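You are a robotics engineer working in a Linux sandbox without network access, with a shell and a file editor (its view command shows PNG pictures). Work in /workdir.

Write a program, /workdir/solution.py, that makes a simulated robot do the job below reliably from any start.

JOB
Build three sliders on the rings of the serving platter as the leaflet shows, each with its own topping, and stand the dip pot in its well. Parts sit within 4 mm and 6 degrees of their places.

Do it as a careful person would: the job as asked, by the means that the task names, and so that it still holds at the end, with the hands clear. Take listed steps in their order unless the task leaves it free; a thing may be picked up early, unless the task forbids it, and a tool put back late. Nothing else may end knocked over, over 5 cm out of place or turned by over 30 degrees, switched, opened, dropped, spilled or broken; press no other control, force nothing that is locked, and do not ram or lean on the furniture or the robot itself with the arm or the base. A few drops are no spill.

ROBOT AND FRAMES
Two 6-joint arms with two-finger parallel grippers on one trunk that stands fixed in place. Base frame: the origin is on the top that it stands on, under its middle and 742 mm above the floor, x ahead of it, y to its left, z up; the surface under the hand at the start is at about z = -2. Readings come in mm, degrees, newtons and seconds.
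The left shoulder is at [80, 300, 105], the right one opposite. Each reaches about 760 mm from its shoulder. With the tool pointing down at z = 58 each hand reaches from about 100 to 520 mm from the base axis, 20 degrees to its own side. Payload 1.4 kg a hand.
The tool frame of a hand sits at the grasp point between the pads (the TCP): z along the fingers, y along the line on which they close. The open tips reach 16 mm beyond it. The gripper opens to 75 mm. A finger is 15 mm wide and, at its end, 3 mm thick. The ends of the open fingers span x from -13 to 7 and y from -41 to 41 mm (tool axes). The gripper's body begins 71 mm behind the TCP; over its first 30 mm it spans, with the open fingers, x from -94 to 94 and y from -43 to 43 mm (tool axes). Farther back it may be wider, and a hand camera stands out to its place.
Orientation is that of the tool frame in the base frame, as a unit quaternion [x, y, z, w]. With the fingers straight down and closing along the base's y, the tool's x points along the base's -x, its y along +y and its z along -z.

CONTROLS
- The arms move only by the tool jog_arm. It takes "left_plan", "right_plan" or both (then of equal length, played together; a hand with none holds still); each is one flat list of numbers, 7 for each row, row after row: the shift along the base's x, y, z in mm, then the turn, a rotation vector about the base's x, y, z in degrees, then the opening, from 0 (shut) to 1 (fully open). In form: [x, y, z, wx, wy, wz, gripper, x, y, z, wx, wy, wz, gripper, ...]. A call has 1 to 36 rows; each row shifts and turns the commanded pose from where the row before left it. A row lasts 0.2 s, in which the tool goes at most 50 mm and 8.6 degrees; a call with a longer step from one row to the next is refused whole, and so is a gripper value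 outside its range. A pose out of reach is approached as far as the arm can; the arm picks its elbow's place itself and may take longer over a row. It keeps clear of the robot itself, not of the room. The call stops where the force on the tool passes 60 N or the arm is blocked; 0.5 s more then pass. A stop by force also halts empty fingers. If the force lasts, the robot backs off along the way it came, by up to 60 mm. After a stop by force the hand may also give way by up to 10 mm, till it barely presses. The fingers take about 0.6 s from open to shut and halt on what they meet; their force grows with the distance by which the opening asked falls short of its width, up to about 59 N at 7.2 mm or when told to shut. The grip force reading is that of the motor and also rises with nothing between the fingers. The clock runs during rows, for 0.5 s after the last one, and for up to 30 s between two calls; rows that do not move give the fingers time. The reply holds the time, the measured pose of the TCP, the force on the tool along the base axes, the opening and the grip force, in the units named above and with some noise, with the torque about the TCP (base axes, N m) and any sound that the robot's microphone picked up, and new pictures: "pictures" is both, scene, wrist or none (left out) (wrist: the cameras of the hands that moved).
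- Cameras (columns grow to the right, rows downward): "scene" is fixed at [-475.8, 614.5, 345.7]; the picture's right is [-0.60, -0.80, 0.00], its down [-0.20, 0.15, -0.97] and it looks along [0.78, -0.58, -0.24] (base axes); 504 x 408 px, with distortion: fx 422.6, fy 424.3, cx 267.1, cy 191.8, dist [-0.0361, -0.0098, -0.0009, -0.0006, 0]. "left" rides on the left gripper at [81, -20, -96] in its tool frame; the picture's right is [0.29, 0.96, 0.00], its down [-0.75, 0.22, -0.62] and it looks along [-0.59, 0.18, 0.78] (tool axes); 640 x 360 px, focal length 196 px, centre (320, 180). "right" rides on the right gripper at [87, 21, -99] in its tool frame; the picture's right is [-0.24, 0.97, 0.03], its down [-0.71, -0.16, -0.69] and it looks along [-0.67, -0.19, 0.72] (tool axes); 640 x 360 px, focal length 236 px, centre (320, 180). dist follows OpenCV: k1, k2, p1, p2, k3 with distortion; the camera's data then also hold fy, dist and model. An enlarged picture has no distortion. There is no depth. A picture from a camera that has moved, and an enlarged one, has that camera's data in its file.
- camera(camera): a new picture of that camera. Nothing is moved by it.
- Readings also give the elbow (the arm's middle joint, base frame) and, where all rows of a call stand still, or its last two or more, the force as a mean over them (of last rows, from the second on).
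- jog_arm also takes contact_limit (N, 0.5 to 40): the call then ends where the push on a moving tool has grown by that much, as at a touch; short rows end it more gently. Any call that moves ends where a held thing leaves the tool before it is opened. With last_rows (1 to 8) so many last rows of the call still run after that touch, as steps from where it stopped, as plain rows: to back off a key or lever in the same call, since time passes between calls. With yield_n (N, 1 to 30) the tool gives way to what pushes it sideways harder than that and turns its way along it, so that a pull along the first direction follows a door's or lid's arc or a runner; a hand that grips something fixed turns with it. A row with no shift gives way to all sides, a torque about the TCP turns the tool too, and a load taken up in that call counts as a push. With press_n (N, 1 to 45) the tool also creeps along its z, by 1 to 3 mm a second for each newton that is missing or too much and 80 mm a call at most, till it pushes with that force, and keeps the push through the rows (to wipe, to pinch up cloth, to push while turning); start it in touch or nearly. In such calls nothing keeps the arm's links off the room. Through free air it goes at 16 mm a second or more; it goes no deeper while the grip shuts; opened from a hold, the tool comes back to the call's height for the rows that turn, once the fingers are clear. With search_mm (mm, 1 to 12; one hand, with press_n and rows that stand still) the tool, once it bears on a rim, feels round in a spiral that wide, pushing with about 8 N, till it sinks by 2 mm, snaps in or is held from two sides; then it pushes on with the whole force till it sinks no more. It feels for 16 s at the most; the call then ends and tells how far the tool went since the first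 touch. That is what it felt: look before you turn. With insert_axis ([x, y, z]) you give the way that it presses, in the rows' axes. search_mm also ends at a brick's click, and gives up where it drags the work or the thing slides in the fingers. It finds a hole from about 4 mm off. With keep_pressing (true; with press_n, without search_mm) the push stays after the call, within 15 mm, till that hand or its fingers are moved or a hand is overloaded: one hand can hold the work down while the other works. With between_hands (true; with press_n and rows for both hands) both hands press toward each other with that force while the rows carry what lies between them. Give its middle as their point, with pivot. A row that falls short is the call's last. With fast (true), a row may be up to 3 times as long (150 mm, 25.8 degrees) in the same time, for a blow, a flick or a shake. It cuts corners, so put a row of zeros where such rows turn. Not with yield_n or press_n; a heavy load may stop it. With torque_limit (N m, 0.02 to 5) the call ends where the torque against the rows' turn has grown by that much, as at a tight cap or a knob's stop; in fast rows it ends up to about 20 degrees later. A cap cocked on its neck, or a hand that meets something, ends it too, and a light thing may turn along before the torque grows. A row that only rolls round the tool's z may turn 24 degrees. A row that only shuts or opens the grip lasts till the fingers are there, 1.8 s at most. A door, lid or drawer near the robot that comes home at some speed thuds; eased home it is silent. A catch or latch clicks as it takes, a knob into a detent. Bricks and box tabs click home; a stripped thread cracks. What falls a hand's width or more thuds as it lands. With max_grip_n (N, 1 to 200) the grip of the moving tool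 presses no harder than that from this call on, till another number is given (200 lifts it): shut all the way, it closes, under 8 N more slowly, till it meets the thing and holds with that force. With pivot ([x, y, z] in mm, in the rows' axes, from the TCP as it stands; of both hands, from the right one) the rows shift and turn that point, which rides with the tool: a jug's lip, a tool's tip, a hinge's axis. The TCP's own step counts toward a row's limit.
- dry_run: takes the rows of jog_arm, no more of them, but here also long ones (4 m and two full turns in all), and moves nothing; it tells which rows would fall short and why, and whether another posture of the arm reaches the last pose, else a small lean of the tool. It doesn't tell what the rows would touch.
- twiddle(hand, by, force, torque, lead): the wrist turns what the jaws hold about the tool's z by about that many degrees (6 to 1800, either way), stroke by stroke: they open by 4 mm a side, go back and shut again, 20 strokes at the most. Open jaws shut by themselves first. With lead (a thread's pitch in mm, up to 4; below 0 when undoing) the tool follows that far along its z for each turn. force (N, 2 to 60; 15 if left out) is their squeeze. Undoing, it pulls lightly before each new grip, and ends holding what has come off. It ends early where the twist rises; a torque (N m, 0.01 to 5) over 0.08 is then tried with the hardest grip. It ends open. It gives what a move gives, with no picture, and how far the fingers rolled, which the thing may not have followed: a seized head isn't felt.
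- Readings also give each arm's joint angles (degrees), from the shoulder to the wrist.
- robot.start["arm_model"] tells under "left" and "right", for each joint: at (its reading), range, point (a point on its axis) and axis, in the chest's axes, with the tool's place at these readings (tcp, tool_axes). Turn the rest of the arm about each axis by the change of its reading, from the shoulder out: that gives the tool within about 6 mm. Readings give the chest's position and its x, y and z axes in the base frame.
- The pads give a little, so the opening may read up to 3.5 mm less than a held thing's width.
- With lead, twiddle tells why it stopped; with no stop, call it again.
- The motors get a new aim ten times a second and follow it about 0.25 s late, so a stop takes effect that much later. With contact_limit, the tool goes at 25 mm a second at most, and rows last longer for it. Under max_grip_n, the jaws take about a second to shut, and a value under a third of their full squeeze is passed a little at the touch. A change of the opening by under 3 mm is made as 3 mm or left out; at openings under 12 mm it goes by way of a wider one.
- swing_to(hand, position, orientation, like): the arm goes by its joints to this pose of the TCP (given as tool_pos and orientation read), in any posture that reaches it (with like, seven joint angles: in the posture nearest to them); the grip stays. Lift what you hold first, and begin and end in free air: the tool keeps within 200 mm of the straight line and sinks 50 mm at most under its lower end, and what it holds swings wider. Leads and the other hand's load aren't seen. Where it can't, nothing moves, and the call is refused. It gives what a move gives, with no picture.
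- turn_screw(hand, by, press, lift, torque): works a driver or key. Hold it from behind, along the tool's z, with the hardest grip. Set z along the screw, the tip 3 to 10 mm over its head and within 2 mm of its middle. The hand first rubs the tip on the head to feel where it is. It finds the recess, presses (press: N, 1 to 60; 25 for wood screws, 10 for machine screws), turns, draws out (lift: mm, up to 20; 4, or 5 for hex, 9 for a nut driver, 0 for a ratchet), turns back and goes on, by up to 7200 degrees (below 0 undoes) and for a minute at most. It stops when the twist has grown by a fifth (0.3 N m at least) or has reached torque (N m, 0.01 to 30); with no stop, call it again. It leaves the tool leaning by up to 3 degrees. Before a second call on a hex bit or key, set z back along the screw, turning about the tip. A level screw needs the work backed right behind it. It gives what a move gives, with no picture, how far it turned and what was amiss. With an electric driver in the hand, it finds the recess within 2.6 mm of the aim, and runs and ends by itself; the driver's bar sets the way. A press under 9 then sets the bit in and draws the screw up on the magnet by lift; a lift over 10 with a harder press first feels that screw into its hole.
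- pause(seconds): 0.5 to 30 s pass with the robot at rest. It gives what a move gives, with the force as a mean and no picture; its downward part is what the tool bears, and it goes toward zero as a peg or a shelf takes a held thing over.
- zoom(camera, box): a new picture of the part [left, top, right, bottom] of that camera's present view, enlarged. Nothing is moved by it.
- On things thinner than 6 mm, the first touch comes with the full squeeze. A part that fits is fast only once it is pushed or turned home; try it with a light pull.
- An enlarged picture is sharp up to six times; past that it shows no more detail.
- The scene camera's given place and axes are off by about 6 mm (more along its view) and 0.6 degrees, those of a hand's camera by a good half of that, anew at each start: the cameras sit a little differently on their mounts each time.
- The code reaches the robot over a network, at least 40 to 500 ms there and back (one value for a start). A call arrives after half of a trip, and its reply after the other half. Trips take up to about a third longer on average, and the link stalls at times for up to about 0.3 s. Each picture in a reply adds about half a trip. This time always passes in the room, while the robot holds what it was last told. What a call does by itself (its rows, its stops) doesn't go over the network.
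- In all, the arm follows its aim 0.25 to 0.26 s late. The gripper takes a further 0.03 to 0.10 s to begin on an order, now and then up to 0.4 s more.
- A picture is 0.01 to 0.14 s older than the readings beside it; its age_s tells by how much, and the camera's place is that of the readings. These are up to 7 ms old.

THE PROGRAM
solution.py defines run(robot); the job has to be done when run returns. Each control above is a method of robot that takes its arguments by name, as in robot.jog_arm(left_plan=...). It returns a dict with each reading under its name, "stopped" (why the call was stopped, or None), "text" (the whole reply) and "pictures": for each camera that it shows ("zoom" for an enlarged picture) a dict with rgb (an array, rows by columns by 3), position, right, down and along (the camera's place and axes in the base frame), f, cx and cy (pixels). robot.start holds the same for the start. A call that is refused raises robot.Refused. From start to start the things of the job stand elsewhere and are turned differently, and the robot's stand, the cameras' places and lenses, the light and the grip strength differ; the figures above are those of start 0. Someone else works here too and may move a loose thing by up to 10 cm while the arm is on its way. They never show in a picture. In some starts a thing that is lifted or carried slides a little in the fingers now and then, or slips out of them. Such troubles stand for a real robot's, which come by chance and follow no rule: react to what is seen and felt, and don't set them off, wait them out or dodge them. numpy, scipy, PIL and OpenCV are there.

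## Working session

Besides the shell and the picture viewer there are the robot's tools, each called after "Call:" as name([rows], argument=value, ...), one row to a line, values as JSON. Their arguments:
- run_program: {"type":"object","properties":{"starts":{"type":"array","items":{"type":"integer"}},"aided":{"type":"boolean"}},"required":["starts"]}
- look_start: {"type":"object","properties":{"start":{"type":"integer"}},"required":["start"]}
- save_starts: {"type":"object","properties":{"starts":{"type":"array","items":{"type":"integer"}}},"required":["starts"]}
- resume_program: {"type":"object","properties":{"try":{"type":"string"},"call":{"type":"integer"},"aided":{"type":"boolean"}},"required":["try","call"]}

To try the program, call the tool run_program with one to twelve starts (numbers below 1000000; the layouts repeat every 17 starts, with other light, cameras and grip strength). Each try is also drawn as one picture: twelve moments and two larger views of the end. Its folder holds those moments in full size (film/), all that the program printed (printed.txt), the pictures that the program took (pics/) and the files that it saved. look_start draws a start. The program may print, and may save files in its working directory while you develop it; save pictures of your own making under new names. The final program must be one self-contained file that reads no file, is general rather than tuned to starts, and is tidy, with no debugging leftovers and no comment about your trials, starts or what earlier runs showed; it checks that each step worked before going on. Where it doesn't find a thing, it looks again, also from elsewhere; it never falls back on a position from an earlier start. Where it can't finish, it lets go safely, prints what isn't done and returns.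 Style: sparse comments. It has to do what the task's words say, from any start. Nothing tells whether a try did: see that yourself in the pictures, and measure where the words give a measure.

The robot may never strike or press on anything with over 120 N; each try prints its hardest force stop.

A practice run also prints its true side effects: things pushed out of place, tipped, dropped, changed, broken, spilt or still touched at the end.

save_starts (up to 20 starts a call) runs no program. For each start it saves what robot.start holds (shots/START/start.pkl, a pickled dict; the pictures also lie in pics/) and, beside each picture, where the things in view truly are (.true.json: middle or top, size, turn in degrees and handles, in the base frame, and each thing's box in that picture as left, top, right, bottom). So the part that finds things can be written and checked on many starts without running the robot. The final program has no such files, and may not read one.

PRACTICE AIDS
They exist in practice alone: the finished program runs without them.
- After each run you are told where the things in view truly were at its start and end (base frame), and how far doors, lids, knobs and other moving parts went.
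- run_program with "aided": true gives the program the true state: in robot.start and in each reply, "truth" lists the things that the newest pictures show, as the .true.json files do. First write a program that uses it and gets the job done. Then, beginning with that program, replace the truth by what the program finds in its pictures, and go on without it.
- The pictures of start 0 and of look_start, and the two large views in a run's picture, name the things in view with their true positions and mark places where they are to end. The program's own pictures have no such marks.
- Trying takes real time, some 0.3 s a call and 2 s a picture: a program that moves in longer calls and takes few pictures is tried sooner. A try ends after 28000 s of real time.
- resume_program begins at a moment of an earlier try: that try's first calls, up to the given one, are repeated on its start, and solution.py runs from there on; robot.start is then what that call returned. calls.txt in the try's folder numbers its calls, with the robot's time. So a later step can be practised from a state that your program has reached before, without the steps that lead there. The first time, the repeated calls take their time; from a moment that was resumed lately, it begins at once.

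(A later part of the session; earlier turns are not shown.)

```bash
cd /workdir/dev; wc -l src/*.py; cat src/a_head.py src/b_vision.py
```

```text
  120 src/a_head.py
  240 src/b_vision.py
  100 src/c_arm.py
  356 src/d_scene.py
  132 src/e_plan.py
  411 src/f_job.py
 1359 total
"""Build three sliders on the serving platter and stand the dip pot in its well.

The hand cameras fit the outlines of the parts and the platter. All fits go into one
adjustment that finds the things, their common size and the errors of the arms together.
"""
from copy import copy
from itertools import combinations, product
from types import SimpleNamespace

import cv2
import numpy as np
from numpy.linalg import inv, norm, solve
from scipy.ndimage import gaussian_filter1d, median_filter
from scipy.optimize import least_squares, linear_sum_assignment
from scipy.spatial.transform import Rotation

DEG = np.pi / 180
UP = np.array([0., 0., 1.])
DOWN = np.diag([-1., 1., -1.])

# Shapes in mm at nominal size, as (radius, height) from the foot up.
PROFILE = {
    'dip pot': [(21.5, 0), (23, 2), (26, 35), (25.2, 36)],
    'bottom bun': [(26.5, 0), (28.5, 2.5), (29, 6), (29, 14.5), (28.3, 16)],
    'patty': [(25, 0), (27.1, 2), (27.6, 5), (27.6, 9), (27.1, 12), (25, 14)],
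    'tomato': [(24.8, 0), (25.8, 2), (25.8, 8), (24.8, 10)],
    'onion': [(23.8, 0), (24.8, 2), (24.8, 8), (23.8, 10)],
    'pineapple': [(26.5, 0), (27.2, 1.5), (27.2, 9.5), (26.5, 11)],
    'top bun': [(27.5, 0), (29, 3), (29, 9), (27.5, 14.5), (24, 19.5), (19, 23.5), (12, 26.5), (4, 28)],
}
KINDS = list(PROFILE)
HEIGHT = {kind: shape[-1][1] for kind, shape in PROFILE.items()}
RADIUS = {kind: max(shape)[0] for kind, shape in PROFILE.items()}
RIM = {'dip pot': (23.8, 35.3), 'bottom bun': (29, 14.4), 'tomato': (25.2, 10), 'onion': (22.6, 10),
       'pineapple': (26.5, 11)}
SAUCE = (23.2, 29)
TRAY, TRAY_FLOOR, TRAY_RIM = np.array([162.5, 132.5, 0.]), 3.8, 12.

# Mean and spread of each kind's features in oddity().
LOOKS = {
    'dip pot': ([4.15, 0.71, 0.85, -2.87, -0.09, 0.03], [0.3, 0.05, 0.3, 0.3, 0.13, 0.1]),
    'bottom bun': ([5.1, 0.55, -0.38, -2.64, 0.06, -0.25], [0.22, 0.07, 0.33, 0.16, 0.15, 0.1]),
    'patty': ([4.45, 0.67, 0.5, -2.0, -0.42, 0.25], [0.26, 0.045, 0.25, 0.2, 0.18, 0.12]),
    'tomato': ([5.05, 0.73, 1.53, -2.05, -0.34, 0.46], [0.22, 0.075, 0.27, 0.25, 0.2, 0.22]),
    'onion': ([5.1, 0.29, 0.57, -2.54, -0.11, -0.05], [0.21, 0.11, 0.32, 0.43, 0.22, 0.1]),
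    'pineapple': ([5.2, 0.72, -1.2, -1.15, -1.5, -0.09], [0.22, 0.07, 0.45, 0.24, 0.22, 0.14]),
    'top bun': ([4.77, 0.65, 0.54, -2.22, 1.45, -0.28], [0.25, 0.07, 0.35, 0.24, 0.38, 0.13]),
}

# The platter's frame lies in the middle of its top.
BOARD, BOARD_HEIGHT = np.array([150., 80., 0.]), 18.
RINGS, RING_RADIUS = np.array([[-98., -32, 0], [0, -32, 0], [98, -32, 0]]), 33.3
WELL, WELL_RADIUS, WELL_DEPTH = np.array([49., 45, 0]), 24.5, 6.

# The leaflet: the pot first, then these layers, each listed from the ring farthest from the well.
LAYERS = [['bottom bun'] * 3, ['patty'] * 3, ['tomato', 'onion', 'pineapple'], ['top bun'] * 3]
STEPS = [('dip pot', WELL - WELL_DEPTH * UP)] + [
    (layer[ring], RINGS[ring] + sum(HEIGHT[below[ring]] for below in LAYERS[:n]) * UP)
    for n, layer in enumerate(LAYERS) for ring in range(3)]
KIT = [kind for kind, _ in STEPS]

# Sections of a finger in the tool frame: z, least x, greatest x, thickness.
FINGER = [(16, -7, 4.3, 2.6), (-8, -27, 3.3, 8), (-20, -38, 5, 13), (-40, -70, 8, 20), (-50, -95, 9, 23),
          (-62, -95, 9, 25)]
PAD, TIPS = 0.7, np.array([0., 0., 16.])


def rot(v):
    return cv2.Rodrigues(np.array(v, float))[0]


def rotvec(R):
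    return cv2.Rodrigues(np.array(R, float))[0][:, 0]


def skew(v):
    return np.array([[0, -v[2], v[1]], [v[2], 0, -v[0]], [-v[1], v[0], 0]])


def lever(v):
    """Maps a small shift and turn at one point to those at a point v away."""
    M = np.eye(6)
    M[:3, 3:] = -skew(v)
    return M


def twice(R):
    M = np.zeros((6, 6))
    M[:3, :3] = M[3:, 3:] = R
    return M


def lean(axis):
    """The least rotation that takes the vertical to this axis."""
    v = np.cross(UP, axis)
    return rot(v / (norm(v) + 1e-12) * np.arctan2(norm(v), axis[2]))


def apart(a, b):
    return norm(a[..., :2] - b[..., :2], axis=-1)


def circle(radius, z, n):
    a = (np.arange(n) + 0.5) * 2 * np.pi / n
    e = np.column_stack([np.cos(a), np.sin(a), 0 * a])
    return e * radius + z * UP, np.cross(UP, e)


def finger(width, side):
    return np.array([[[x, side * (width / 2 + PAD + y), z] for x, y in ((a, 0), (b, 0), (b, t), (a, t))]
                     for z, a, b, t in FINGER])


CLOUD = {kind: np.vstack([circle(r, z, 72)[0] for r, z in shape]) for kind, shape in PROFILE.items()}


class Unfinished(Exception):
    pass


class View:
    """A hand camera's picture, with the camera's pose and a map of what hides what."""

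    def __init__(self, picture):
        self.image = picture['rgb'].astype(np.float32)
        self.f, self.centre = picture['f'], np.array([picture['cx'], picture['cy']]) - 0.5
        self.p = np.array(picture['position'], float)
        self.R = rot(rotvec(np.column_stack([picture['right'], picture['down'], picture['along']])))
        self.cover = np.zeros(self.image.shape[:2], np.uint8)

    def project(self, X):
        d = (X - self.p) @ self.R
        return self.centre + self.f * d[..., :2] / np.maximum(d[..., 2:], 5.)

    def sample(self, u, image=None):
        u = np.float32(u)
        return cv2.remap(self.image if image is None else image, u[..., 0], u[..., 1], cv2.INTER_LINEAR,
                         borderMode=cv2.BORDER_REPLICATE)

    def sees(self, u, rank=200):
        u = np.float32(u)
        return cv2.remap(self.cover, u[..., 0], u[..., 1], cv2.INTER_NEAREST,
                         borderValue=255).reshape(u.shape[:-1]) <= rank

    def hide(self, X, rank):
        if ((X - self.p) @ self.R[:, 2]).min() > 10:
            hull = cv2.convexHull(np.int32(np.rint(self.project(X))))
            cv2.fillConvexPoly(self.cover, hull, rank)
            cv2.polylines(self.cover, [hull], True, rank, int(self.f / 70))


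def tones(rgb):
    v = np.log(rgb + 12)
    return np.stack([np.log(rgb.mean(-1) + 12), v[..., 0] - v[..., 1], v[..., 1] - v[..., 2]], -1)


def directions(rgb, faint):
    """Per pixel, the direction of its edge as a doubled angle, near unit length where the edge is not faint."""
    smooth = cv2.GaussianBlur(tones(rgb), (0, 0), 1) * np.float32([1, 2.5, 2.5])
    gx, gy = cv2.Sobel(smooth, -1, 1, 0) / 8, cv2.Sobel(smooth, -1, 0, 1) / 8
    a, b = (gx * gx - gy * gy).sum(-1), (2 * gx * gy).sum(-1)
    return np.dstack([a, b]) / (np.hypot(a, b) + faint ** 2)[..., None]


def circles(view, z, centre, half, radii, least):
    """Centres of round outlines on a level plane, best first."""
    cell = 2.
    t = np.arange(-half, half + 1, cell)
    X = np.stack(np.broadcast_arrays(centre[0] + t[None], centre[1] + t[:, None], z), -1)
    u = view.project(X)
    free = np.float32(view.sees(u))
    a, b = directions(view.sample(u), 0.03).transpose(2, 0, 1) * free
    n = int(max(radii) / cell) + 4
    y, x = np.mgrid[-n:n + 1, -n:n + 1] * cell
    angle, best = 2 * np.arctan2(y, x), 0
    for radius in radii:
        k = np.exp(-0.5 * ((np.hypot(x, y) - radius) / 1.6) ** 2)
        k /= k.sum()
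        score = cv2.filter2D(a, -1, k * np.cos(angle)) + cv2.filter2D(b, -1, k * np.sin(angle))
        best = np.maximum(best, score / np.maximum(cv2.filter2D(free, -1, k), 0.75))
    peaks = (best >= cv2.dilate(best, np.ones((19, 19)))) & (best > least)
    return X[peaks][np.argsort(-best[peaks])]


def outline(view, kind, p, R, size):
    """Points, tangents and types of the edges that a thing shows, in its own frame."""
    eye = solve(R, view.p - p) / size
    if kind == 'ring':
        edges = [(*circle(RING_RADIUS, 0, 48), 'line')]
    elif kind == 'platter':
        P, T = circle(1, 0, 48)
        edges = [(c + RING_RADIUS * P, T, 'line') for c in RINGS] + [(WELL + WELL_RADIUS * P, T, 'wood')]
        corners = BOARD * [[-1, -1, 0], [1, -1, 0], [1, 1, 0], [-1, 1, 0]]
        for a, b in zip(corners, np.roll(corners, -1, 0)):
            t = np.linspace(0.04, 0.96, int(norm(b - a) / 12))[:, None]
            edges.append((a + t * (b - a), (b - a) / 300 + 0 * t, 'wood'))
    else:
        P = CLOUD[kind]
        u = view.project(p + size * P @ R.T)
        hull = cv2.convexHull(np.float32(u), returnPoints=False)[:, 0]
        hull = np.r_[hull, hull[0]]
        way = np.r_[0, np.cumsum(norm(np.diff(u[hull], axis=0), axis=1))]
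        t = (np.arange(72) / 72 + [[-0.006], [0], [0.006]]) % 1 * way[-1]
        before, here, after = np.stack([np.interp(t, way, P[hull, k]) for k in range(3)], -1)
        edges = [(here, (after - before) / 2, 'step' if kind == 'dip pot' else 'colour')]
        if kind in RIM:
            radius, z = RIM[kind]
            Q, T = circle(radius, z, 64)
            shown = (Q[:, :2] @ eye[:2] > radius * (radius + 0.25 * norm(eye))) | (kind == 'onion')
            if kind == 'dip pot':
                drop = (eye[2] - SAUCE[1]) / max(eye[2] - z, 1)
                shown = norm((eye + (Q - eye) * drop)[:, :2], axis=1) < SAUCE[0]
                S = circle(*SAUCE, 64)[0]
                inside = norm((eye + (S - eye) / drop)[:, :2], axis=1) < radius
                edges.append((S[inside], T[inside], 'colour'))
            edges.append((Q[shown], T[shown], 'step'))
    return (np.vstack([e[0] for e in edges]), np.vstack([e[1] for e in edges]),
            np.concatenate([np.full(len(e[0]), e[2]) for e in edges]))


def edge_strength(view, u, normal, types, step, count, width):
    """Edge strength across an outline, plain and as a share between 0 and 1."""
    at = u[:, None] + (np.arange(-count - 8, count + 9) * step[:, None])[..., None] * normal[:, None]
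    side = (normal[:, ::-1] * [1, -1] * width[:, None])[:, None]
    strip = np.mean([view.sample(at + k * side) for k in (-1, -0.5, 0, 0.5, 1)], 0)
    mean = gaussian_filter1d(strip, 3, axis=1) + 12
    level = norm(mean, axis=2)
    change = 4 * gaussian_filter1d(strip, 1.6, axis=1, order=1)
    grey = (change * mean).sum(2) / level
    # Shadows change brightness alone, so food is outlined mostly by its change of hue.
    hue = np.maximum((change ** 2).sum(2) - grey ** 2, 0)
    edge = np.sqrt(9 * hue + (np.where(types == 'colour', 0.3, 1)[:, None] * grey) ** 2)
    light = gaussian_filter1d(strip.sum(2), 2, axis=1)
    flanks = np.roll(light, 8, 1), np.roll(light, -8, 1)
    ridge = (light - sum(flanks) / 2) * (light - np.maximum(*flanks) > 0.5 * abs(flanks[0] - flanks[1]))
    plain = np.where((types == 'line')[:, None], ridge, edge)
    return plain[:, 8:-8], (plain ** 2 / (plain ** 2 + (0.25 * level) ** 2))[:, 8:-8]


def fit(view, kind, p, R, size, reach=4., tilt=1.5, rank=200, keep_height=False):
    """Moves a thing's outline onto the edges near it. Gives None if too little of it is in view."""
    p0, R0 = p, R
    axes, depth = lean(p - view.p), reach
    if keep_height:
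        axes[:, :2], depth = np.eye(3, 2), 2.5
    prior = np.eye(6) / (tilt * DEG) ** 2
    prior[:3, :3] = inv(axes * np.array([reach, reach, 1.4 * depth]) ** 2 @ axes.T)
    prior[3:, 3:] += 1e6 * np.outer(R[:, 2], R[:, 2]) * (kind != 'platter')
    for stage, tolerance in enumerate([reach] + [3.] * (2 if tilt > 5 else 0) + [1.2 if keep_height else 2., 1.2, 0.8]):
        P, T, types = outline(view, kind, p, R, size)
        X, T = p + size * P @ R.T, T @ R.T
        u, d = view.project(X), (X - view.p) @ view.R
        n = (view.project(X + T) - view.project(X - T))[:, ::-1] * [1, -1]
        n /= norm(n, axis=1)[:, None] + 1e-9
        shown = view.sees(u + 2.5 * n, rank) & view.sees(u - 2.5 * n, rank) & (d[:, 2] > 30)
        if shown.sum() < 20:
            return None
        X, u, d, n, types = X[shown], u[shown], d[shown], n[shown], types[shown]
        g = np.column_stack([n, -(n * d[:, :2]).sum(1) / d[:, 2]]) * (view.f / d[:, 2:]) @ view.R.T
        px = norm(g, axis=1)
        step, count, rows = np.maximum(0.3 * px, 0.5), int(5 * tolerance + 4), np.arange(len(u))
        plain, share = edge_strength(view, u, n, types, step, count, 1.2 * px)
        if stage == 0:
            t = np.linspace(-reach, reach, 2 * int(reach) + 1)
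            shifts = np.stack(np.meshgrid(t, t, np.linspace(-depth, depth, 7)), -1).reshape(-1, 3) @ axes.T
            k = np.clip(np.rint(shifts @ g.T / step).astype(int) + count, 0, 2 * count)
            p = p + shifts[np.argmax(share[rows, k].mean(1) - 0.02 * (shifts @ prior[:3, :3] * shifts).sum(1))]
            continue
        offset = np.arange(-count, count + 1) * step[:, None]
        limit = tolerance * np.maximum(px, 1.2)
        share[:, 1:-1] *= (plain[:, 1:-1] > plain[:, :-2]) & (plain[:, 1:-1] >= plain[:, 2:])
        k = 1 + (share * np.exp(-0.5 * (offset / limit[:, None] / 1.5) ** 2))[:, 1:-1].argmax(1)
        a, b, c = plain[rows, k - 1], plain[rows, k], plain[rows, k + 1]
        found = offset[rows, k] + step * np.clip(0.5 * (a - c) / np.minimum(a - 2 * b + c, -1e-9), -1, 1)
        weight = share[rows, k] * np.where(types == 'wood', 0.15, 1) / (0.4 ** 2 + (0.35 * px) ** 2)
        J = np.hstack([g, np.cross(X - p, g)])
        pull, x = prior @ np.r_[p - p0, rotvec(R @ inv(R0))], np.zeros(6)
        for _ in range(5):
            w = weight / (1 + ((found - J @ x) / limit / 0.7) ** 2) ** 2
            information = J.T @ (w[:, None] * J)
            x = solve(information + prior, J.T @ (w * found) - pull)
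        p, R = p + x[:3], rot(x[3:]) @ R
    on_edge = (abs(found - J @ x) < 1.3 * limit) & (share[rows, k] > 0.2)
    return SimpleNamespace(kind=kind, p=p, R=R, size=size, information=information, shown=shown.mean(),
                           match=on_edge.mean(), evidence=share[rows, k] @ on_edge, points=u + found[:, None] * n, on_edge=on_edge)


def oddity(view, found, rank=200):
    """How far the colour of a part's top and of its light and dark specks is from that of its kind, in spreads."""
    radii = np.arange(3, 20, 2.)
    z = {'dip pot': 32 + 0 * radii, 'top bun': 28 - radii ** 2 / 85}.get(found.kind, HEIGHT[found.kind] + 0 * radii)
    P = np.vstack([circle(r, h, int(3 * r))[0] for r, h in zip(radii, z)])
    u = view.project(found.p + found.size * P @ found.R.T)
    u = u[view.sees(u, rank)]
    if len(u) < 120:
        return np.inf
    rgb = view.sample(u[None])[0]
    ground, colour = median_filter(rgb, (7, 1)), np.median(rgb, 0)
    dark, light = np.log(abs(np.percentile((rgb - ground) / (ground[:, :1] + 12), [6, 94], 0)) + 0.02)
    vivid = norm(tones(colour)[1:])
    features = np.array([np.log(colour[0] + 12), vivid / (0.4 + vivid), np.arcsinh(colour @ [1, -2, 1] / 40),
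                         dark[0], light[1:].mean() - dark[0], light[0] - light[1]])
    mean, spread = LOOKS[found.kind]
    return norm((features - mean) / spread)


def likeness(view, found, rank=200):
    """Between 0 and 1: how well outline and colours agree with the kind that was fitted."""
    if found is None:
        return 0.
    shape = np.clip((found.match - 0.4) / 0.45, 0, 1)
    if found.kind == 'platter':
        return shape

    def band(radius, z):
        u = view.project(found.p + found.size * circle(radius, z, 48)[0] @ found.R.T)
        return np.median(tones(view.sample(u[None])[0]), 0)

    if found.kind == 'ring':
        return shape * (norm(band(18, 0) - band(41, 0)) < 0.4)
    if found.kind == 'dip pot':
        shape *= np.clip((band(8, 32)[1] - band(25, 33)[1]) / 0.45, 0.1, 1)
    return shape / (1 + (oddity(view, found, rank) / 4.2) ** 6)


def confirmed(view, found, rank=200):
    """Whether a thing is where it was expected. Unlike likeness(), this puts up with shadow and glare."""
    if found is None or found.match < 0.55:
        return False
    return found.kind == 'platter' or (found.match > 0.85 and found.shown > 0.6) or oddity(view, found, rank) < 5.5


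def fingertips(views, width):
    """How far the camera sits from its stated place, from the open tips in views given in the tool frame."""
    view, edges = views[0], np.mean([directions(view.image, 0.05) for view in views], 0)
    tips, seen, scores = [], [], []
    for side in (-1, 1):
        X = finger(width, side)[:2].reshape(-1, 3)
        u = view.project(X)
        hull = cv2.convexHull(np.float32(u), returnPoints=False)[:, 0]
        points, expected = [], []
        for a, b in zip(hull, np.roll(hull, -1)):
            if min(a, b) < 4:
                d = u[b] - u[a]
                count, angle = 16 if max(a, b) > 3 else int(norm(d) / 2) + 1, 2 * np.arctan2(-d[0], d[1])
                points += [u[a] + (i + 0.5) / count * d for i in range(count)]
                expected += [(np.cos(angle), np.sin(angle))] * count
        best = np.zeros(2)
        for t in (np.arange(-40., 41), np.linspace(-1, 1, 17)):
            shifts = best + np.stack(np.meshgrid(t, t), -1).reshape(-1, 2)
            score = (view.sample(np.array(points) + shifts[:, None], edges) * expected).sum(2).mean(1)
            best = shifts[score.argmax()]
        tips.append(X[:4].mean(0))
        seen.append(view.project(tips[-1]) + best)
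        scores.append(score.max())
    result = least_squares(lambda d: (view.project(np.array(tips) - d) - seen).ravel(), np.zeros(3))
    print('      tip residual', result.fun, np.round(scores, 2).tolist())  #D
    return result.x, min(scores) * (abs(result.fun).max() < 5 and norm(result.x) < 22)
```

```bash
cd /workdir/dev; cat src/c_arm.py src/d_scene.py
```

```text
class Arm:
    """Kinematics of one arm, its latest readings, and the errors that separate them from the truth."""

    # Expected errors: joint zeros, joint gains, sag with reach, base shift and turn, tool shift and turn.
    SPREAD = np.r_[np.array([.7, .9, .7, 2.5, 2.5, 2.5, .15, .3, .3, .3, .5, .15, .3, .3]) * DEG,
                   9, 7, 4, np.array([.6, .9, .3]) * DEG, 1, 1, 1, np.full(3, .4 * DEG)]

    def __init__(self, name, start):
        model, chest, real = start['arm_model'][name], np.array(start['chest position']), [0, 1, 3, 4, 5, 6]
        self.name, self.side = name, 1 if name == 'left' else -1
        self.limits = ((np.array(model['range']) - np.array(model['at'])[:, None]) * DEG)[real]
        self.points = np.array(model['point'])[real] + chest
        self.axes = np.array([a / norm(a) for a in np.array(model['axis'])[real]])
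        self.tcp, self.tool = model['tcp'] + chest, rot(rotvec(np.array(model['tool_axes']).T))
        self.base = self.points[0] * [1, 1, 0]
        self.wrist = self.points[5] + self.axes[5] * ((self.points[4] - self.points[5]) @ self.axes[5])
        self.errors, self.slack = np.zeros(len(self.SPREAD)), np.zeros(6)
        self.opening, self.held, self.last_view = 75., None, None
        self.read(start)
        view = View(start['pictures'][name])
        self.stated_eye, self.eye_axes = (view.p - self.p) @ self.R, self.R.T @ view.R
        self.eye = self.stated_eye

    def read(self, reply):
        self.p = np.array(reply[self.name + '_tool_pos'], float)
        self.R = Rotation.from_quat(reply[self.name + '_orientation']).as_matrix()
        self.width = reply[self.name + '_grip_width']

    def joints(self, p, R):
        """Joint angles, counted from those at the start, and how many degrees they stay within their limits."""
        turn = R @ self.tool.T
        wrist, rest = p + turn @ (self.wrist - self.tcp) - self.base, self.wrist - self.base
        swing = np.arctan2(wrist[1], wrist[0]) - np.arctan2(rest[1], rest[0])
        back, across = rot(-swing * UP), self.axes[1]
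        plane = np.cross(across, UP) - 1j * UP
        roll_axis = back @ turn @ self.axes[5]
        yaw = np.arcsin(self.axes[5] @ across) - np.arcsin(np.clip(roll_axis @ across, -1, 1))
        pitch = np.angle((roll_axis @ plane) / (self.axes[5] @ plane))
        roll = rotvec((rot(pitch * across) @ rot(yaw * self.axes[4])).T @ back @ turn) @ self.axes[5]
        upper, fore, hand = np.diff([*self.points[1:4], self.wrist], axis=0) @ plane
        span = (back @ wrist + self.base - self.points[1]) @ plane - hand * np.exp(1j * pitch)
        cosine = (abs(span) ** 2 - abs(upper) ** 2 - abs(fore) ** 2) / (2 * abs(upper * fore))
        bend = np.arccos(np.clip(cosine, -1, 1))
        elbow = bend - np.angle(fore / upper)
        shoulder = np.angle(span / (upper + fore * np.exp(1j * elbow)))
        q = np.array([swing * self.axes[0, 2], shoulder, elbow, pitch - shoulder - elbow, yaw, roll])
        return q, min(*(q - self.limits[:, 0]), *(self.limits[:, 1] - q), bend - 22 * DEG) / DEG

    def locate(self, q, slack):
        """The hand's true pose at these joint angles, and how it depends on the errors."""
        e = self.errors
        blend = np.hstack([np.eye(6), np.diag(q), q[1] * np.eye(6)[:, 2:4]])
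        R = rot(e[17:20])
        t = self.base + e[14:17] - R @ self.base
        points, axes = [], []
        for point, axis, angle in zip(self.points, self.axes, q + blend @ e[:14]):
            points.append(R @ point + t)
            axes.append(R @ axis)
            R = R @ rot(angle * axis)
            t = points[-1] - R @ point
        p, R = R @ (self.tcp + self.tool @ e[20:23]) + t, R @ self.tool @ rot(e[23:26])
        by_joint = np.vstack([np.cross(axes, p - points).T, np.transpose(axes)])
        return p + slack[:3], rot(slack[3:]) @ R, np.hstack([by_joint @ blend, lever(p - self.base), twice(R)])

    def pose(self):
        return self.locate(self.joints(self.p, self.R)[0], self.slack)[:2]

    def reading_for(self, p, R):
        """What the arm reads when the hand truly is at this pose, and the joints' margin there."""
        read_p, read_R = p, R
        for _ in range(4):
            q, margin = self.joints(read_p, read_R)
            true_p, true_R, _ = self.locate(q, self.slack)
            read_p, read_R = read_p + p - true_p, R @ true_R.T @ read_R
        return read_p, read_R, margin

    def reading_within_reach(self, p, R):
        """The reading for this pose, with the fingers leaning outward as far as the joints need it."""
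        axis = rot(self.bearing(p) * DEG * UP) @ [0, -DEG, 0]
        readings = (self.reading_for(p, rot(tilt * axis) @ R) for tilt in range(0, 25, 2))
        return next((reading for reading in readings if reading[2] > 1), self.reading_for(p, R))[:2]

    def nudge(self, shift):
        """A row that shifts the hand and leaves the wrist joints, which have the most play, as they are."""
        J = self.locate(self.joints(self.p, self.R)[0], self.slack)[2][:, :3]
        return np.r_[shift, J[3:] @ solve(J[:3], shift) / DEG]

    def bearing(self, p):
        return np.arctan2(p[1] - self.base[1], p[0] - self.base[0]) / DEG

    def station(self, outward, reach, z, tilt=0):
        bearing = self.side * outward
        return self.base + rot(bearing * DEG * UP) @ [reach, 0, z], attitude(bearing, tilt)


def attitude(yaw, tilt):
    """Fingers down, closing level, their tips leaning by tilt toward the direction yaw."""
    return rot(yaw * DEG * UP) @ rot([0, -tilt * DEG, 0]) @ DOWN


class Thing:
    """A part, by the middle of its foot, or the platter. Its height is rest @ (table, tray floor, size)."""

    def __init__(self, kind, p, R, rest):
        self.kind, self.p, self.R, self.rest = kind, p, R, rest


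ON_TABLE, ON_TRAY = np.array([1., 0., 0.]), np.array([1., 1., 0.])


def on_platter(height=0.):
    return np.array([1., 0., BOARD_HEIGHT + height])


class Scene:
    """What the cameras have seen, and the estimate that explains it best."""

    # Table height, tray floor, common size; then for each kind its own size and the bias of its edges in pixels.
    USUAL = np.r_[-4, TRAY_FLOOR, 1, np.zeros(2 * len(KINDS))]
    SPREAD = np.r_[8, 0.3, 0.06, [0.01, 0.3] * len(KINDS)]

    def __init__(self, arms):
        self.arms, self.views, self.parts, self.platter, self.trays = arms, [], [], None, []
        self.common = self.USUAL.copy()

    @property
    def size(self):
        return self.common[2]

    def level(self, rest):
        return rest @ self.common[:3]

    def spot(self, point):
        return self.platter.p + self.size * self.platter.R @ point

    def top(self, part):
        return (part.p + self.size * CLOUD[part.kind] @ part.R.T)[:, 2].max()

    def covered(self, part):
        return any(apart(other.p, part.p) < 25 and other.p[2] > part.p[2] + 4 for other in self.parts)

    def add(self, arm, picture):
        view = View(picture)
        R = view.R @ arm.eye_axes.T
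        view.q = arm.joints(view.p - R @ arm.stated_eye, R)[0]
        view.arm, view.width, view.slack, view.seen = arm, arm.width, np.zeros(6), {}
        if arm.last_view:
            view.slack, view.seen, arm.last_view.seen = arm.last_view.slack, arm.last_view.seen, {}
        self.aim(view)
        self.mask(view)
        self.views.append(view)
        arm.last_view = view
        return view

    @staticmethod
    def aim(view):
        view.hand_p, view.hand_R, by_errors = view.arm.locate(view.q, view.slack)
        view.p, view.R = view.hand_p + view.hand_R @ view.arm.eye, view.hand_R @ view.arm.eye_axes
        return by_errors

    def mask(self, view):
        view.cover[:] = 0
        order = sorted(self.parts, key=lambda t: t.p[2] - apart(t.p, view.p))
        view.rank = {part: i + 1 for i, part in enumerate(order)}
        for part in order:
            view.hide(part.p + self.size * CLOUD[part.kind] @ part.R.T, view.rank[part])
        held = view.arm.held
        if held:
            view.hide(view.hand_p + (held.p + self.size * CLOUD[held.part.kind] @ held.R.T) @ view.hand_R.T, 200)
        for sections in (finger(view.width, -1), finger(view.width, 1)):
            for pair in zip(sections, sections[1:]):
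                view.hide(view.hand_p + np.vstack(pair) @ view.hand_R.T, 255)

    @staticmethod
    def sighting(view, found):
        """A fit in the camera's frame, with the errors that averaging over edge points does not remove."""
        d = (found.p - view.p) @ view.R
        information = twice(view.R.T) @ found.information @ twice(view.R)
        if found.kind == 'platter':
            noise, depth = np.diag([0.1] * 3 + [0.002] * 3) ** 2, 0.002
        else:
            noise, depth = np.diag([0.25 + 0.3 * norm(d) / view.f] * 3 + [0.03] * 3) ** 2, 0.008
            axis = found.R[:, 2] @ view.R
            noise[3:, 3:] += 100 * np.outer(axis, axis)
        noise[:3, :3] += depth ** 2 * np.outer(d, d)
        return SimpleNamespace(kind=found.kind, d=d / found.size, R=view.R.T @ found.R, shown=found.shown, f=view.f,
                               weight=solve(np.eye(6) + information @ noise, information))

    def sighted(self, view, sighting):
        """The pose that one sighting gives, and how its place depends on the common values."""
        factor = np.zeros(len(self.common))
        factor[2] = 1
        if sighting.kind in KINDS:
            i = 3 + 2 * KINDS.index(sighting.kind)
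            factor[i:i + 2] = 1, sighting.d[2] / sighting.f / RADIUS[sighting.kind]
        ray = view.R @ sighting.d
        return view.p + ray * (factor @ self.common), view.R @ sighting.R, np.outer(ray, factor)

    def adjust(self, rounds=2):
        """Robust least squares over the common values, the arms' errors, the things and each view's slack."""
        views = [view for view in self.views if view.seen]
        things = list(dict.fromkeys(thing for view in views for thing in view.seen))
        ends = np.cumsum([0, len(self.common)] + [len(Arm.SPREAD)] * 2 + [6] * len(things))
        index = {key: slice(a, b) for key, a, b in zip([self, *self.arms, *things], ends, ends[1:])}
        n, stiff = ends[-1], np.repeat([0.5, 0.2 * DEG], 3) ** -2
        for _ in range(rounds):
            H, b, slacks = np.zeros((n, n)), np.zeros(n), []
            prior = np.r_[self.SPREAD, Arm.SPREAD, Arm.SPREAD] ** -2
            H[np.diag_indices(n)] = np.r_[prior, np.tile([1e-4] * 3 + [1.] * 3, len(things))]
            b[:len(prior)] = -prior * np.concatenate([self.common - self.USUAL] + [a.errors for a in self.arms])
            for thing in things:
                if thing.rest is not None:
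                    i = index[thing].start
                    columns = [0, 1, 2, i + 2, i + 3, i + 4]
                    J = np.hstack([np.outer([-1, 0, 0], thing.rest), np.eye(3)])
                    w = np.array([0.15, 0.001, 0.001]) ** -2
                    H[np.ix_(columns, columns)] += J.T * w @ J
                    b[columns] -= J.T * w @ [thing.p[2] - self.level(thing.rest), -thing.R[1, 2], thing.R[0, 2]]
            for view in views:
                by_errors = self.aim(view)
                columns = np.r_[(index[self], index[view.arm], *(index[thing] for thing in view.seen))]
                m, own = len(columns), np.eye(6 * len(view.seen))
                rows, weighted, misses = [], [], []
                for k, (thing, sighting) in enumerate(view.seen.items()):
                    p, R, by_common = self.sighted(view, sighting)
                    turn = rotvec(R @ thing.R.T) if thing.kind == 'platter' else skew(thing.R[:, 2]) @ R[:, 2]
                    miss, by_hand = np.concatenate([p - thing.p, turn]), lever(p - view.hand_p)
                    rows.append(np.hstack([np.vstack([by_common, 0 * by_common]), by_hand @ by_errors,
                                           -own[6 * k:6 * k + 6], by_hand]))
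                    weighted.append(sighting.weight @ rows[-1] / (1 + miss @ sighting.weight @ miss / 20))
                    misses.append(miss)
                A, c = np.vstack(rows).T @ np.vstack(weighted), -np.concatenate(misses) @ np.vstack(weighted)
                slack = solve(A[m:, m:] + np.diag(stiff), np.column_stack([A[m:, :m], c[m:] - stiff * view.slack]))
                H[np.ix_(columns, columns)] += A[:m, :m] - A[:m, m:] @ slack[:, :m]
                b[columns] += c[:m] - A[:m, m:] @ slack[:, m]
                slacks.append((columns, slack))
            x = solve(H, b)
            self.common += x[index[self]]
            for arm in self.arms:
                arm.errors += x[index[arm]]
            for thing in things:
                thing.p, thing.R = thing.p + x[index[thing]][:3], rot(x[index[thing]][3:]) @ thing.R
            for view, (columns, slack) in zip(views, slacks):
                view.slack = view.slack + slack[:, -1] - slack[:, :-1] @ x[columns]
        for view in self.views:
            self.aim(view)

    def detect(self, view, kinds, z, tilt=3.):
        """Things of these kinds that stand at about height z: the best fit and the likeness to each kind."""
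        centre = view.p + view.R[:, 2] * 150
        spots = list(circles(view, z + 14, centre, 300, np.arange(21, 39, 1.5), 0.42)[:20])
        if 'dip pot' in kinds:
            spots += list(circles(view, z + 35, centre, 300, np.arange(20, 30, 1.5), 0.42)[:20])
        detections = []
        for spot in spots:
            fits, scores = {}, {}
            for kind in kinds if spot[2] < z + 20 else ['dip pot']:
                foot = z + (BOARD_HEIGHT - TRAY_FLOOR) * (kind == 'ring')
                height = foot + {'ring': 0, 'dip pot': 34, 'bottom bun': 14, 'top bun': 12}.get(kind, 8)
                p = view.p + (spot - view.p) * (view.p[2] - height) / (view.p[2] - spot[2])
                guess = SimpleNamespace(kind=kind, p=np.r_[p[:2], foot], R=np.eye(3), size=self.size, match=1)
                if likeness(view, guess) > 0.01:
                    found = fit(view, kind, guess.p, guess.R, self.size, 12., tilt)
                    if found and found.shown > 0.55 and abs(found.p[2] - foot) < 0.15 * norm(p - view.p):
                        fits[kind], scores[kind] = found, likeness(view, found)
            if scores and max(scores.values()) > 0.25:
                detections.append((fits[max(scores, key=scores.get)], scores))
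        detections.sort(key=lambda d: -max(d[1].values()) * d[0].match)
        return [d for i, d in enumerate(detections) if all(apart(d[0].p, e[0].p) > 35 for e in detections[:i])]

    def take_stock(self):
        """Builds the map from all views so far. Gives the names of what is still missing."""
        self.parts, self.platter, entries = [], None, []
        for view in self.views:
            self.mask(view)
            if not hasattr(view, 'detections'):
                view.detections = [(self.sighting(view, found), scores)
                                   for found, scores in self.detect(view, KINDS + ['ring'], self.level(ON_TRAY))]
            entries += [(view, *detection) for detection in view.detections]
        entries.sort(key=lambda e: norm(e[1].d) / max(e[2].values()))
        for gate in (0, 18, 25, 30, 30):
            votes = {}
            for view in self.views:
                view.seen = {}
            for view, sighting, scores in entries:
                rest = on_platter() if sighting.kind == 'ring' else ON_TRAY
                ray = view.R @ sighting.d
                p = view.p + ray * ((self.level(rest) - view.p[2]) / ray[2] if gate else self.size)
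                thing = min(votes, key=lambda t: apart(t.p, p), default=None)
                if thing is None or apart(thing.p, p) >= gate:
                    thing = Thing(sighting.kind, p, np.eye(3), rest)
                    votes[thing] = dict.fromkeys(KINDS + ['ring'], 0.)
                if thing.kind == sighting.kind:
                    view.seen[thing] = sighting
                for kind, score in scores.items():
                    votes[thing][kind] += score ** 2 * min(1, (260 / norm(sighting.d)) ** 2)
            self.adjust(5)
        self.votes = votes  #D
        rings = [t for t in votes if max(votes[t], key=votes[t].get) == 'ring']
        self.platter = self.find_platter([ring.p for ring in rings], self.views)
        others = [t for t in votes if t not in rings and (self.platter is None or self.outside(t.p) > 0)]
        table = np.array([[votes[t][kind] for kind in KIT] for t in others]).reshape(-1, len(KIT))
        missing = list(KIT)
        for i, j in zip(*linear_sum_assignment(table, maximize=True)):
            if table[i, j] > max(0.6, 0.4 * table[i].max()):
                self.parts.append(Thing(KIT[j], others[i].p, np.eye(3), ON_TRAY))
                missing.remove(KIT[j])
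        for _ in range(2):
            for view in self.views:
                self.mask(view)
                view.seen = {}
                self.track(view, self.landmarks())
            self.adjust(4)
        return missing + ['platter'] * (self.platter is None)

    def find_platter(self, rings, views):
        guesses = []
        for (a, b), (i, j) in product(combinations(rings, 2), product(range(3), repeat=2)):
            if i != j and abs(apart(a, b) / apart(RINGS[i], RINGS[j]) / self.size - 1) < 0.1:
                d = (b - a) * np.sign(j - i)
                R = rot(np.arctan2(d[1], d[0]) * UP)
                p = (a + b - self.size * R @ (RINGS[i] + RINGS[j])) / 2
                if all(apart(p, guess.p) > 20 for guess in guesses):
                    guesses.append(Thing('platter', np.r_[p[:2], self.level(on_platter())], R, on_platter()))
        evidence = {}
        for guess in guesses:
            fits = [fit(view, 'platter', guess.p, guess.R, self.size, 8.) for view in views]
            if any(found and found.match > 0.65 and found.shown > 0.4 for found in fits):
                evidence[guess] = sum(found.evidence for found in fits if found)
        print('platter evidence', np.round(sorted(evidence.values())))  #D
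        return max(evidence, key=evidence.get, default=None)

    def find_trays(self):
        """The rims round the parts on either side of the platter, as middle, axes and half size."""
        for side in (-1, 1):
            P = np.array([part.p for part in self.parts if side * (part.p[1] - self.platter.p[1]) > 0])
            if not len(P):
                continue
            middle, t = np.r_[P.mean(0)[:2], self.common[0] + TRAY_RIM - 1], np.arange(-260, 261, 2.)
            X = middle + np.stack(np.broadcast_arrays(t[None], t[:, None], 0), -1)
            edges, total = 0, 1e-3
            for view in self.views:
                u = view.project(X)
                weight = view.sees(u, 0) * ((X - view.p) @ view.R[:, 2] > 50) * (250 / norm(X - view.p, axis=2)) ** 4
                edges, total = edges + directions(view.sample(u), 0.03) @ [1, 1j] * weight, total + weight
            best = 0, None
            for angle in np.arange(180) * DEG:
                R, aligned = rot(angle * UP), np.real(edges / total * np.exp(-2j * angle))
                turned = cv2.warpAffine(aligned, cv2.getRotationMatrix2D((130, 130), angle / DEG, 1), aligned.shape)
                low, high = ((P - middle) @ R).min(0) - 20, ((P - middle) @ R).max(0) + 20
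                lines = [gaussian_filter1d(image[(t > low[k]) & (t < high[k])].mean(0), 1.5)
                         for k, image in ((1, turned), (0, -turned.T))]
                for half in np.outer(np.arange(0.88, 1.1, 0.01), TRAY):
                    scores = np.array([(np.interp(t - h, t, line) + np.interp(t + h, t, line)) * (t - h < a) * (t + h > b)
                                       for line, h, a, b in zip(lines, half, low, high)])
                    if scores.max(1).sum() > best[0]:
                        best = scores.max(1).sum(), (middle + R[:, :2] @ t[scores.argmax(1)], R, half)
            print('tray', round(best[0], 2), best[1][0], best[1][2] * 2, rotvec(best[1][1])[2] / DEG)  #D
            if best[0] > 1.5:
                self.trays.append(best[1])

    def track(self, view, things):
        """Fits things of the map in a view. Gives those that should be in plain sight and are not."""
        absent = []
        for thing in things:
            distance, rank = norm(thing.p - view.p), view.rank.get(thing, 0)
            view.seen.pop(thing, None)
            if distance > 400:
                continue
            stacked = thing.kind not in ('platter', 'dip pot') and thing.rest is not None and thing.rest[2] > 0
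            tilt = 0.3 if stacked else 1.5 if thing.rest is ON_TRAY or thing is self.platter else 8
            found = fit(view, thing.kind, thing.p, thing.R, self.size, 8., tilt, rank, stacked)
            if found and (found.shown > 0.45 or thing is self.platter):
                if confirmed(view, found, rank):
                    view.seen[thing] = self.sighting(view, found)
                elif distance < 280 and (found.match < 0.4 if thing is self.platter else found.shown > 0.6):
                    absent.append(thing)
        return absent

    def landmarks(self):
        """What is followed from view to view. Layers of a stack look too much alike from the side."""
        parts = [part for part in self.parts if part.rest is ON_TRAY and not self.covered(part)]
        return parts + [self.platter] * bool(self.platter)

    def forget(self, thing):
        """The thing has moved: its earlier sightings go on serving the arms' calibration only."""
        former = copy(thing)
        for view in self.views:
            if thing in view.seen:
                view.seen[former] = view.seen.pop(thing)

    def missing(self):
        kinds = list(KIT)
        for part in self.parts + [arm.held.part for arm in self.arms if arm.held]:
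            kinds.remove(part.kind)
        return kinds

    def update(self, view, things):
        """Takes a new view in, following things that have shifted. Gives those that are gone."""
        absent = self.track(view, things)
        self.adjust()
        for thing in [thing for thing in things if thing in view.seen and view.seen[thing].shown > 0.6]:
            p = self.sighted(view, view.seen[thing])[0]
            distance = norm(p - view.p)
            if norm(np.cross(p - thing.p, p - view.p)) > (1 + distance / 100) * distance:
                print('   shifted', thing.kind, p - thing.p, round(distance))  #D
                sighting = view.seen.pop(thing)
                if distance < 260:
                    self.forget(thing)
                    view.seen[thing], thing.p = sighting, p
                self.adjust()
        view.arm.slack = view.slack
        return absent

    def outside(self, X):
        """How far points are outside the platter's footprint."""
        return (abs((X - self.platter.p) @ self.platter.R) - self.size * BOARD)[..., :2].max(-1)

    def find_rest(self, view, part):
        """Takes a stray part to lie flat on what is under it, unless the view fits clearly better with a lean."""
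        on_tray = any((abs((part.p - middle) @ R) - half)[:2].max() < 0 for middle, R, half in self.trays)
        rest = on_platter() if self.outside(part.p) < 0 else ON_TRAY if on_tray else ON_TABLE
        if under := [HEIGHT[other.kind] for other in self.parts if other is not part and apart(other.p, part.p) < 22]:
            rest = rest + sum(under) * UP
        p, rank = np.r_[part.p[:2], self.level(rest)], view.rank[part]
        flat = fit(view, part.kind, p, np.eye(3), self.size, 14., 0.3, rank, True)
        free = fit(view, part.kind, part.p, part.R, self.size, 8., 10., rank)
        print('   rest', rest, flat and (round(flat.match, 2), flat.p - p), free and (round(free.match, 2), free.p - p, free.R[:2, 2] / DEG))  #D
        if flat and free and flat.match > max(0.8, free.match - 0.08) and abs(flat.p[2] - p[2]) < 3.5:
            self.forget(part)
            part.p, part.R, part.rest = flat.p, np.eye(3), rest

    def explained(self, view, found):
        """Whether a fit is only a known part mistaken for another, or lies where it would be hidden."""
        middle = found.p + HEIGHT[found.kind] / 2 * found.R[:, 2]
        for part in self.parts:
            top = self.top(part)
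            heights = np.array([(part.p[2] + top) / 2, top, middle[2]])
            misses = apart(view.p + np.outer(heights - view.p[2], middle - view.p) / (middle[2] - view.p[2]), part.p)
            if (part.kind == found.kind and misses[0] < 14) or (middle[2] < top + 2 and any(misses < [22, 22, 35])):
                return True
        floor = on_platter() if self.outside(found.p) < -15 else ON_TABLE
        return found.p[2] < self.level(floor) - 11

    def discover(self, view, kinds):
        """A part of one of these kinds that is not on the map, at whatever height it lies."""
        best, part = 0.6, None
        highest = max([self.top(p) for p in self.parts if p.kind != 'dip pot'] + [self.level(on_platter())])
        for z in np.arange(self.level(ON_TRAY), highest + 10, 16):
            for found, scores in self.detect(view, KINDS, z, 10.):
                score = scores[found.kind] * (0.5 + found.match / 2) * (found.kind in kinds)
                if score > best and found.p[2] < highest + 15 and not self.explained(view, found):
                    best, part = score, Thing(found.kind, found.p, found.R, None)
        return part
```

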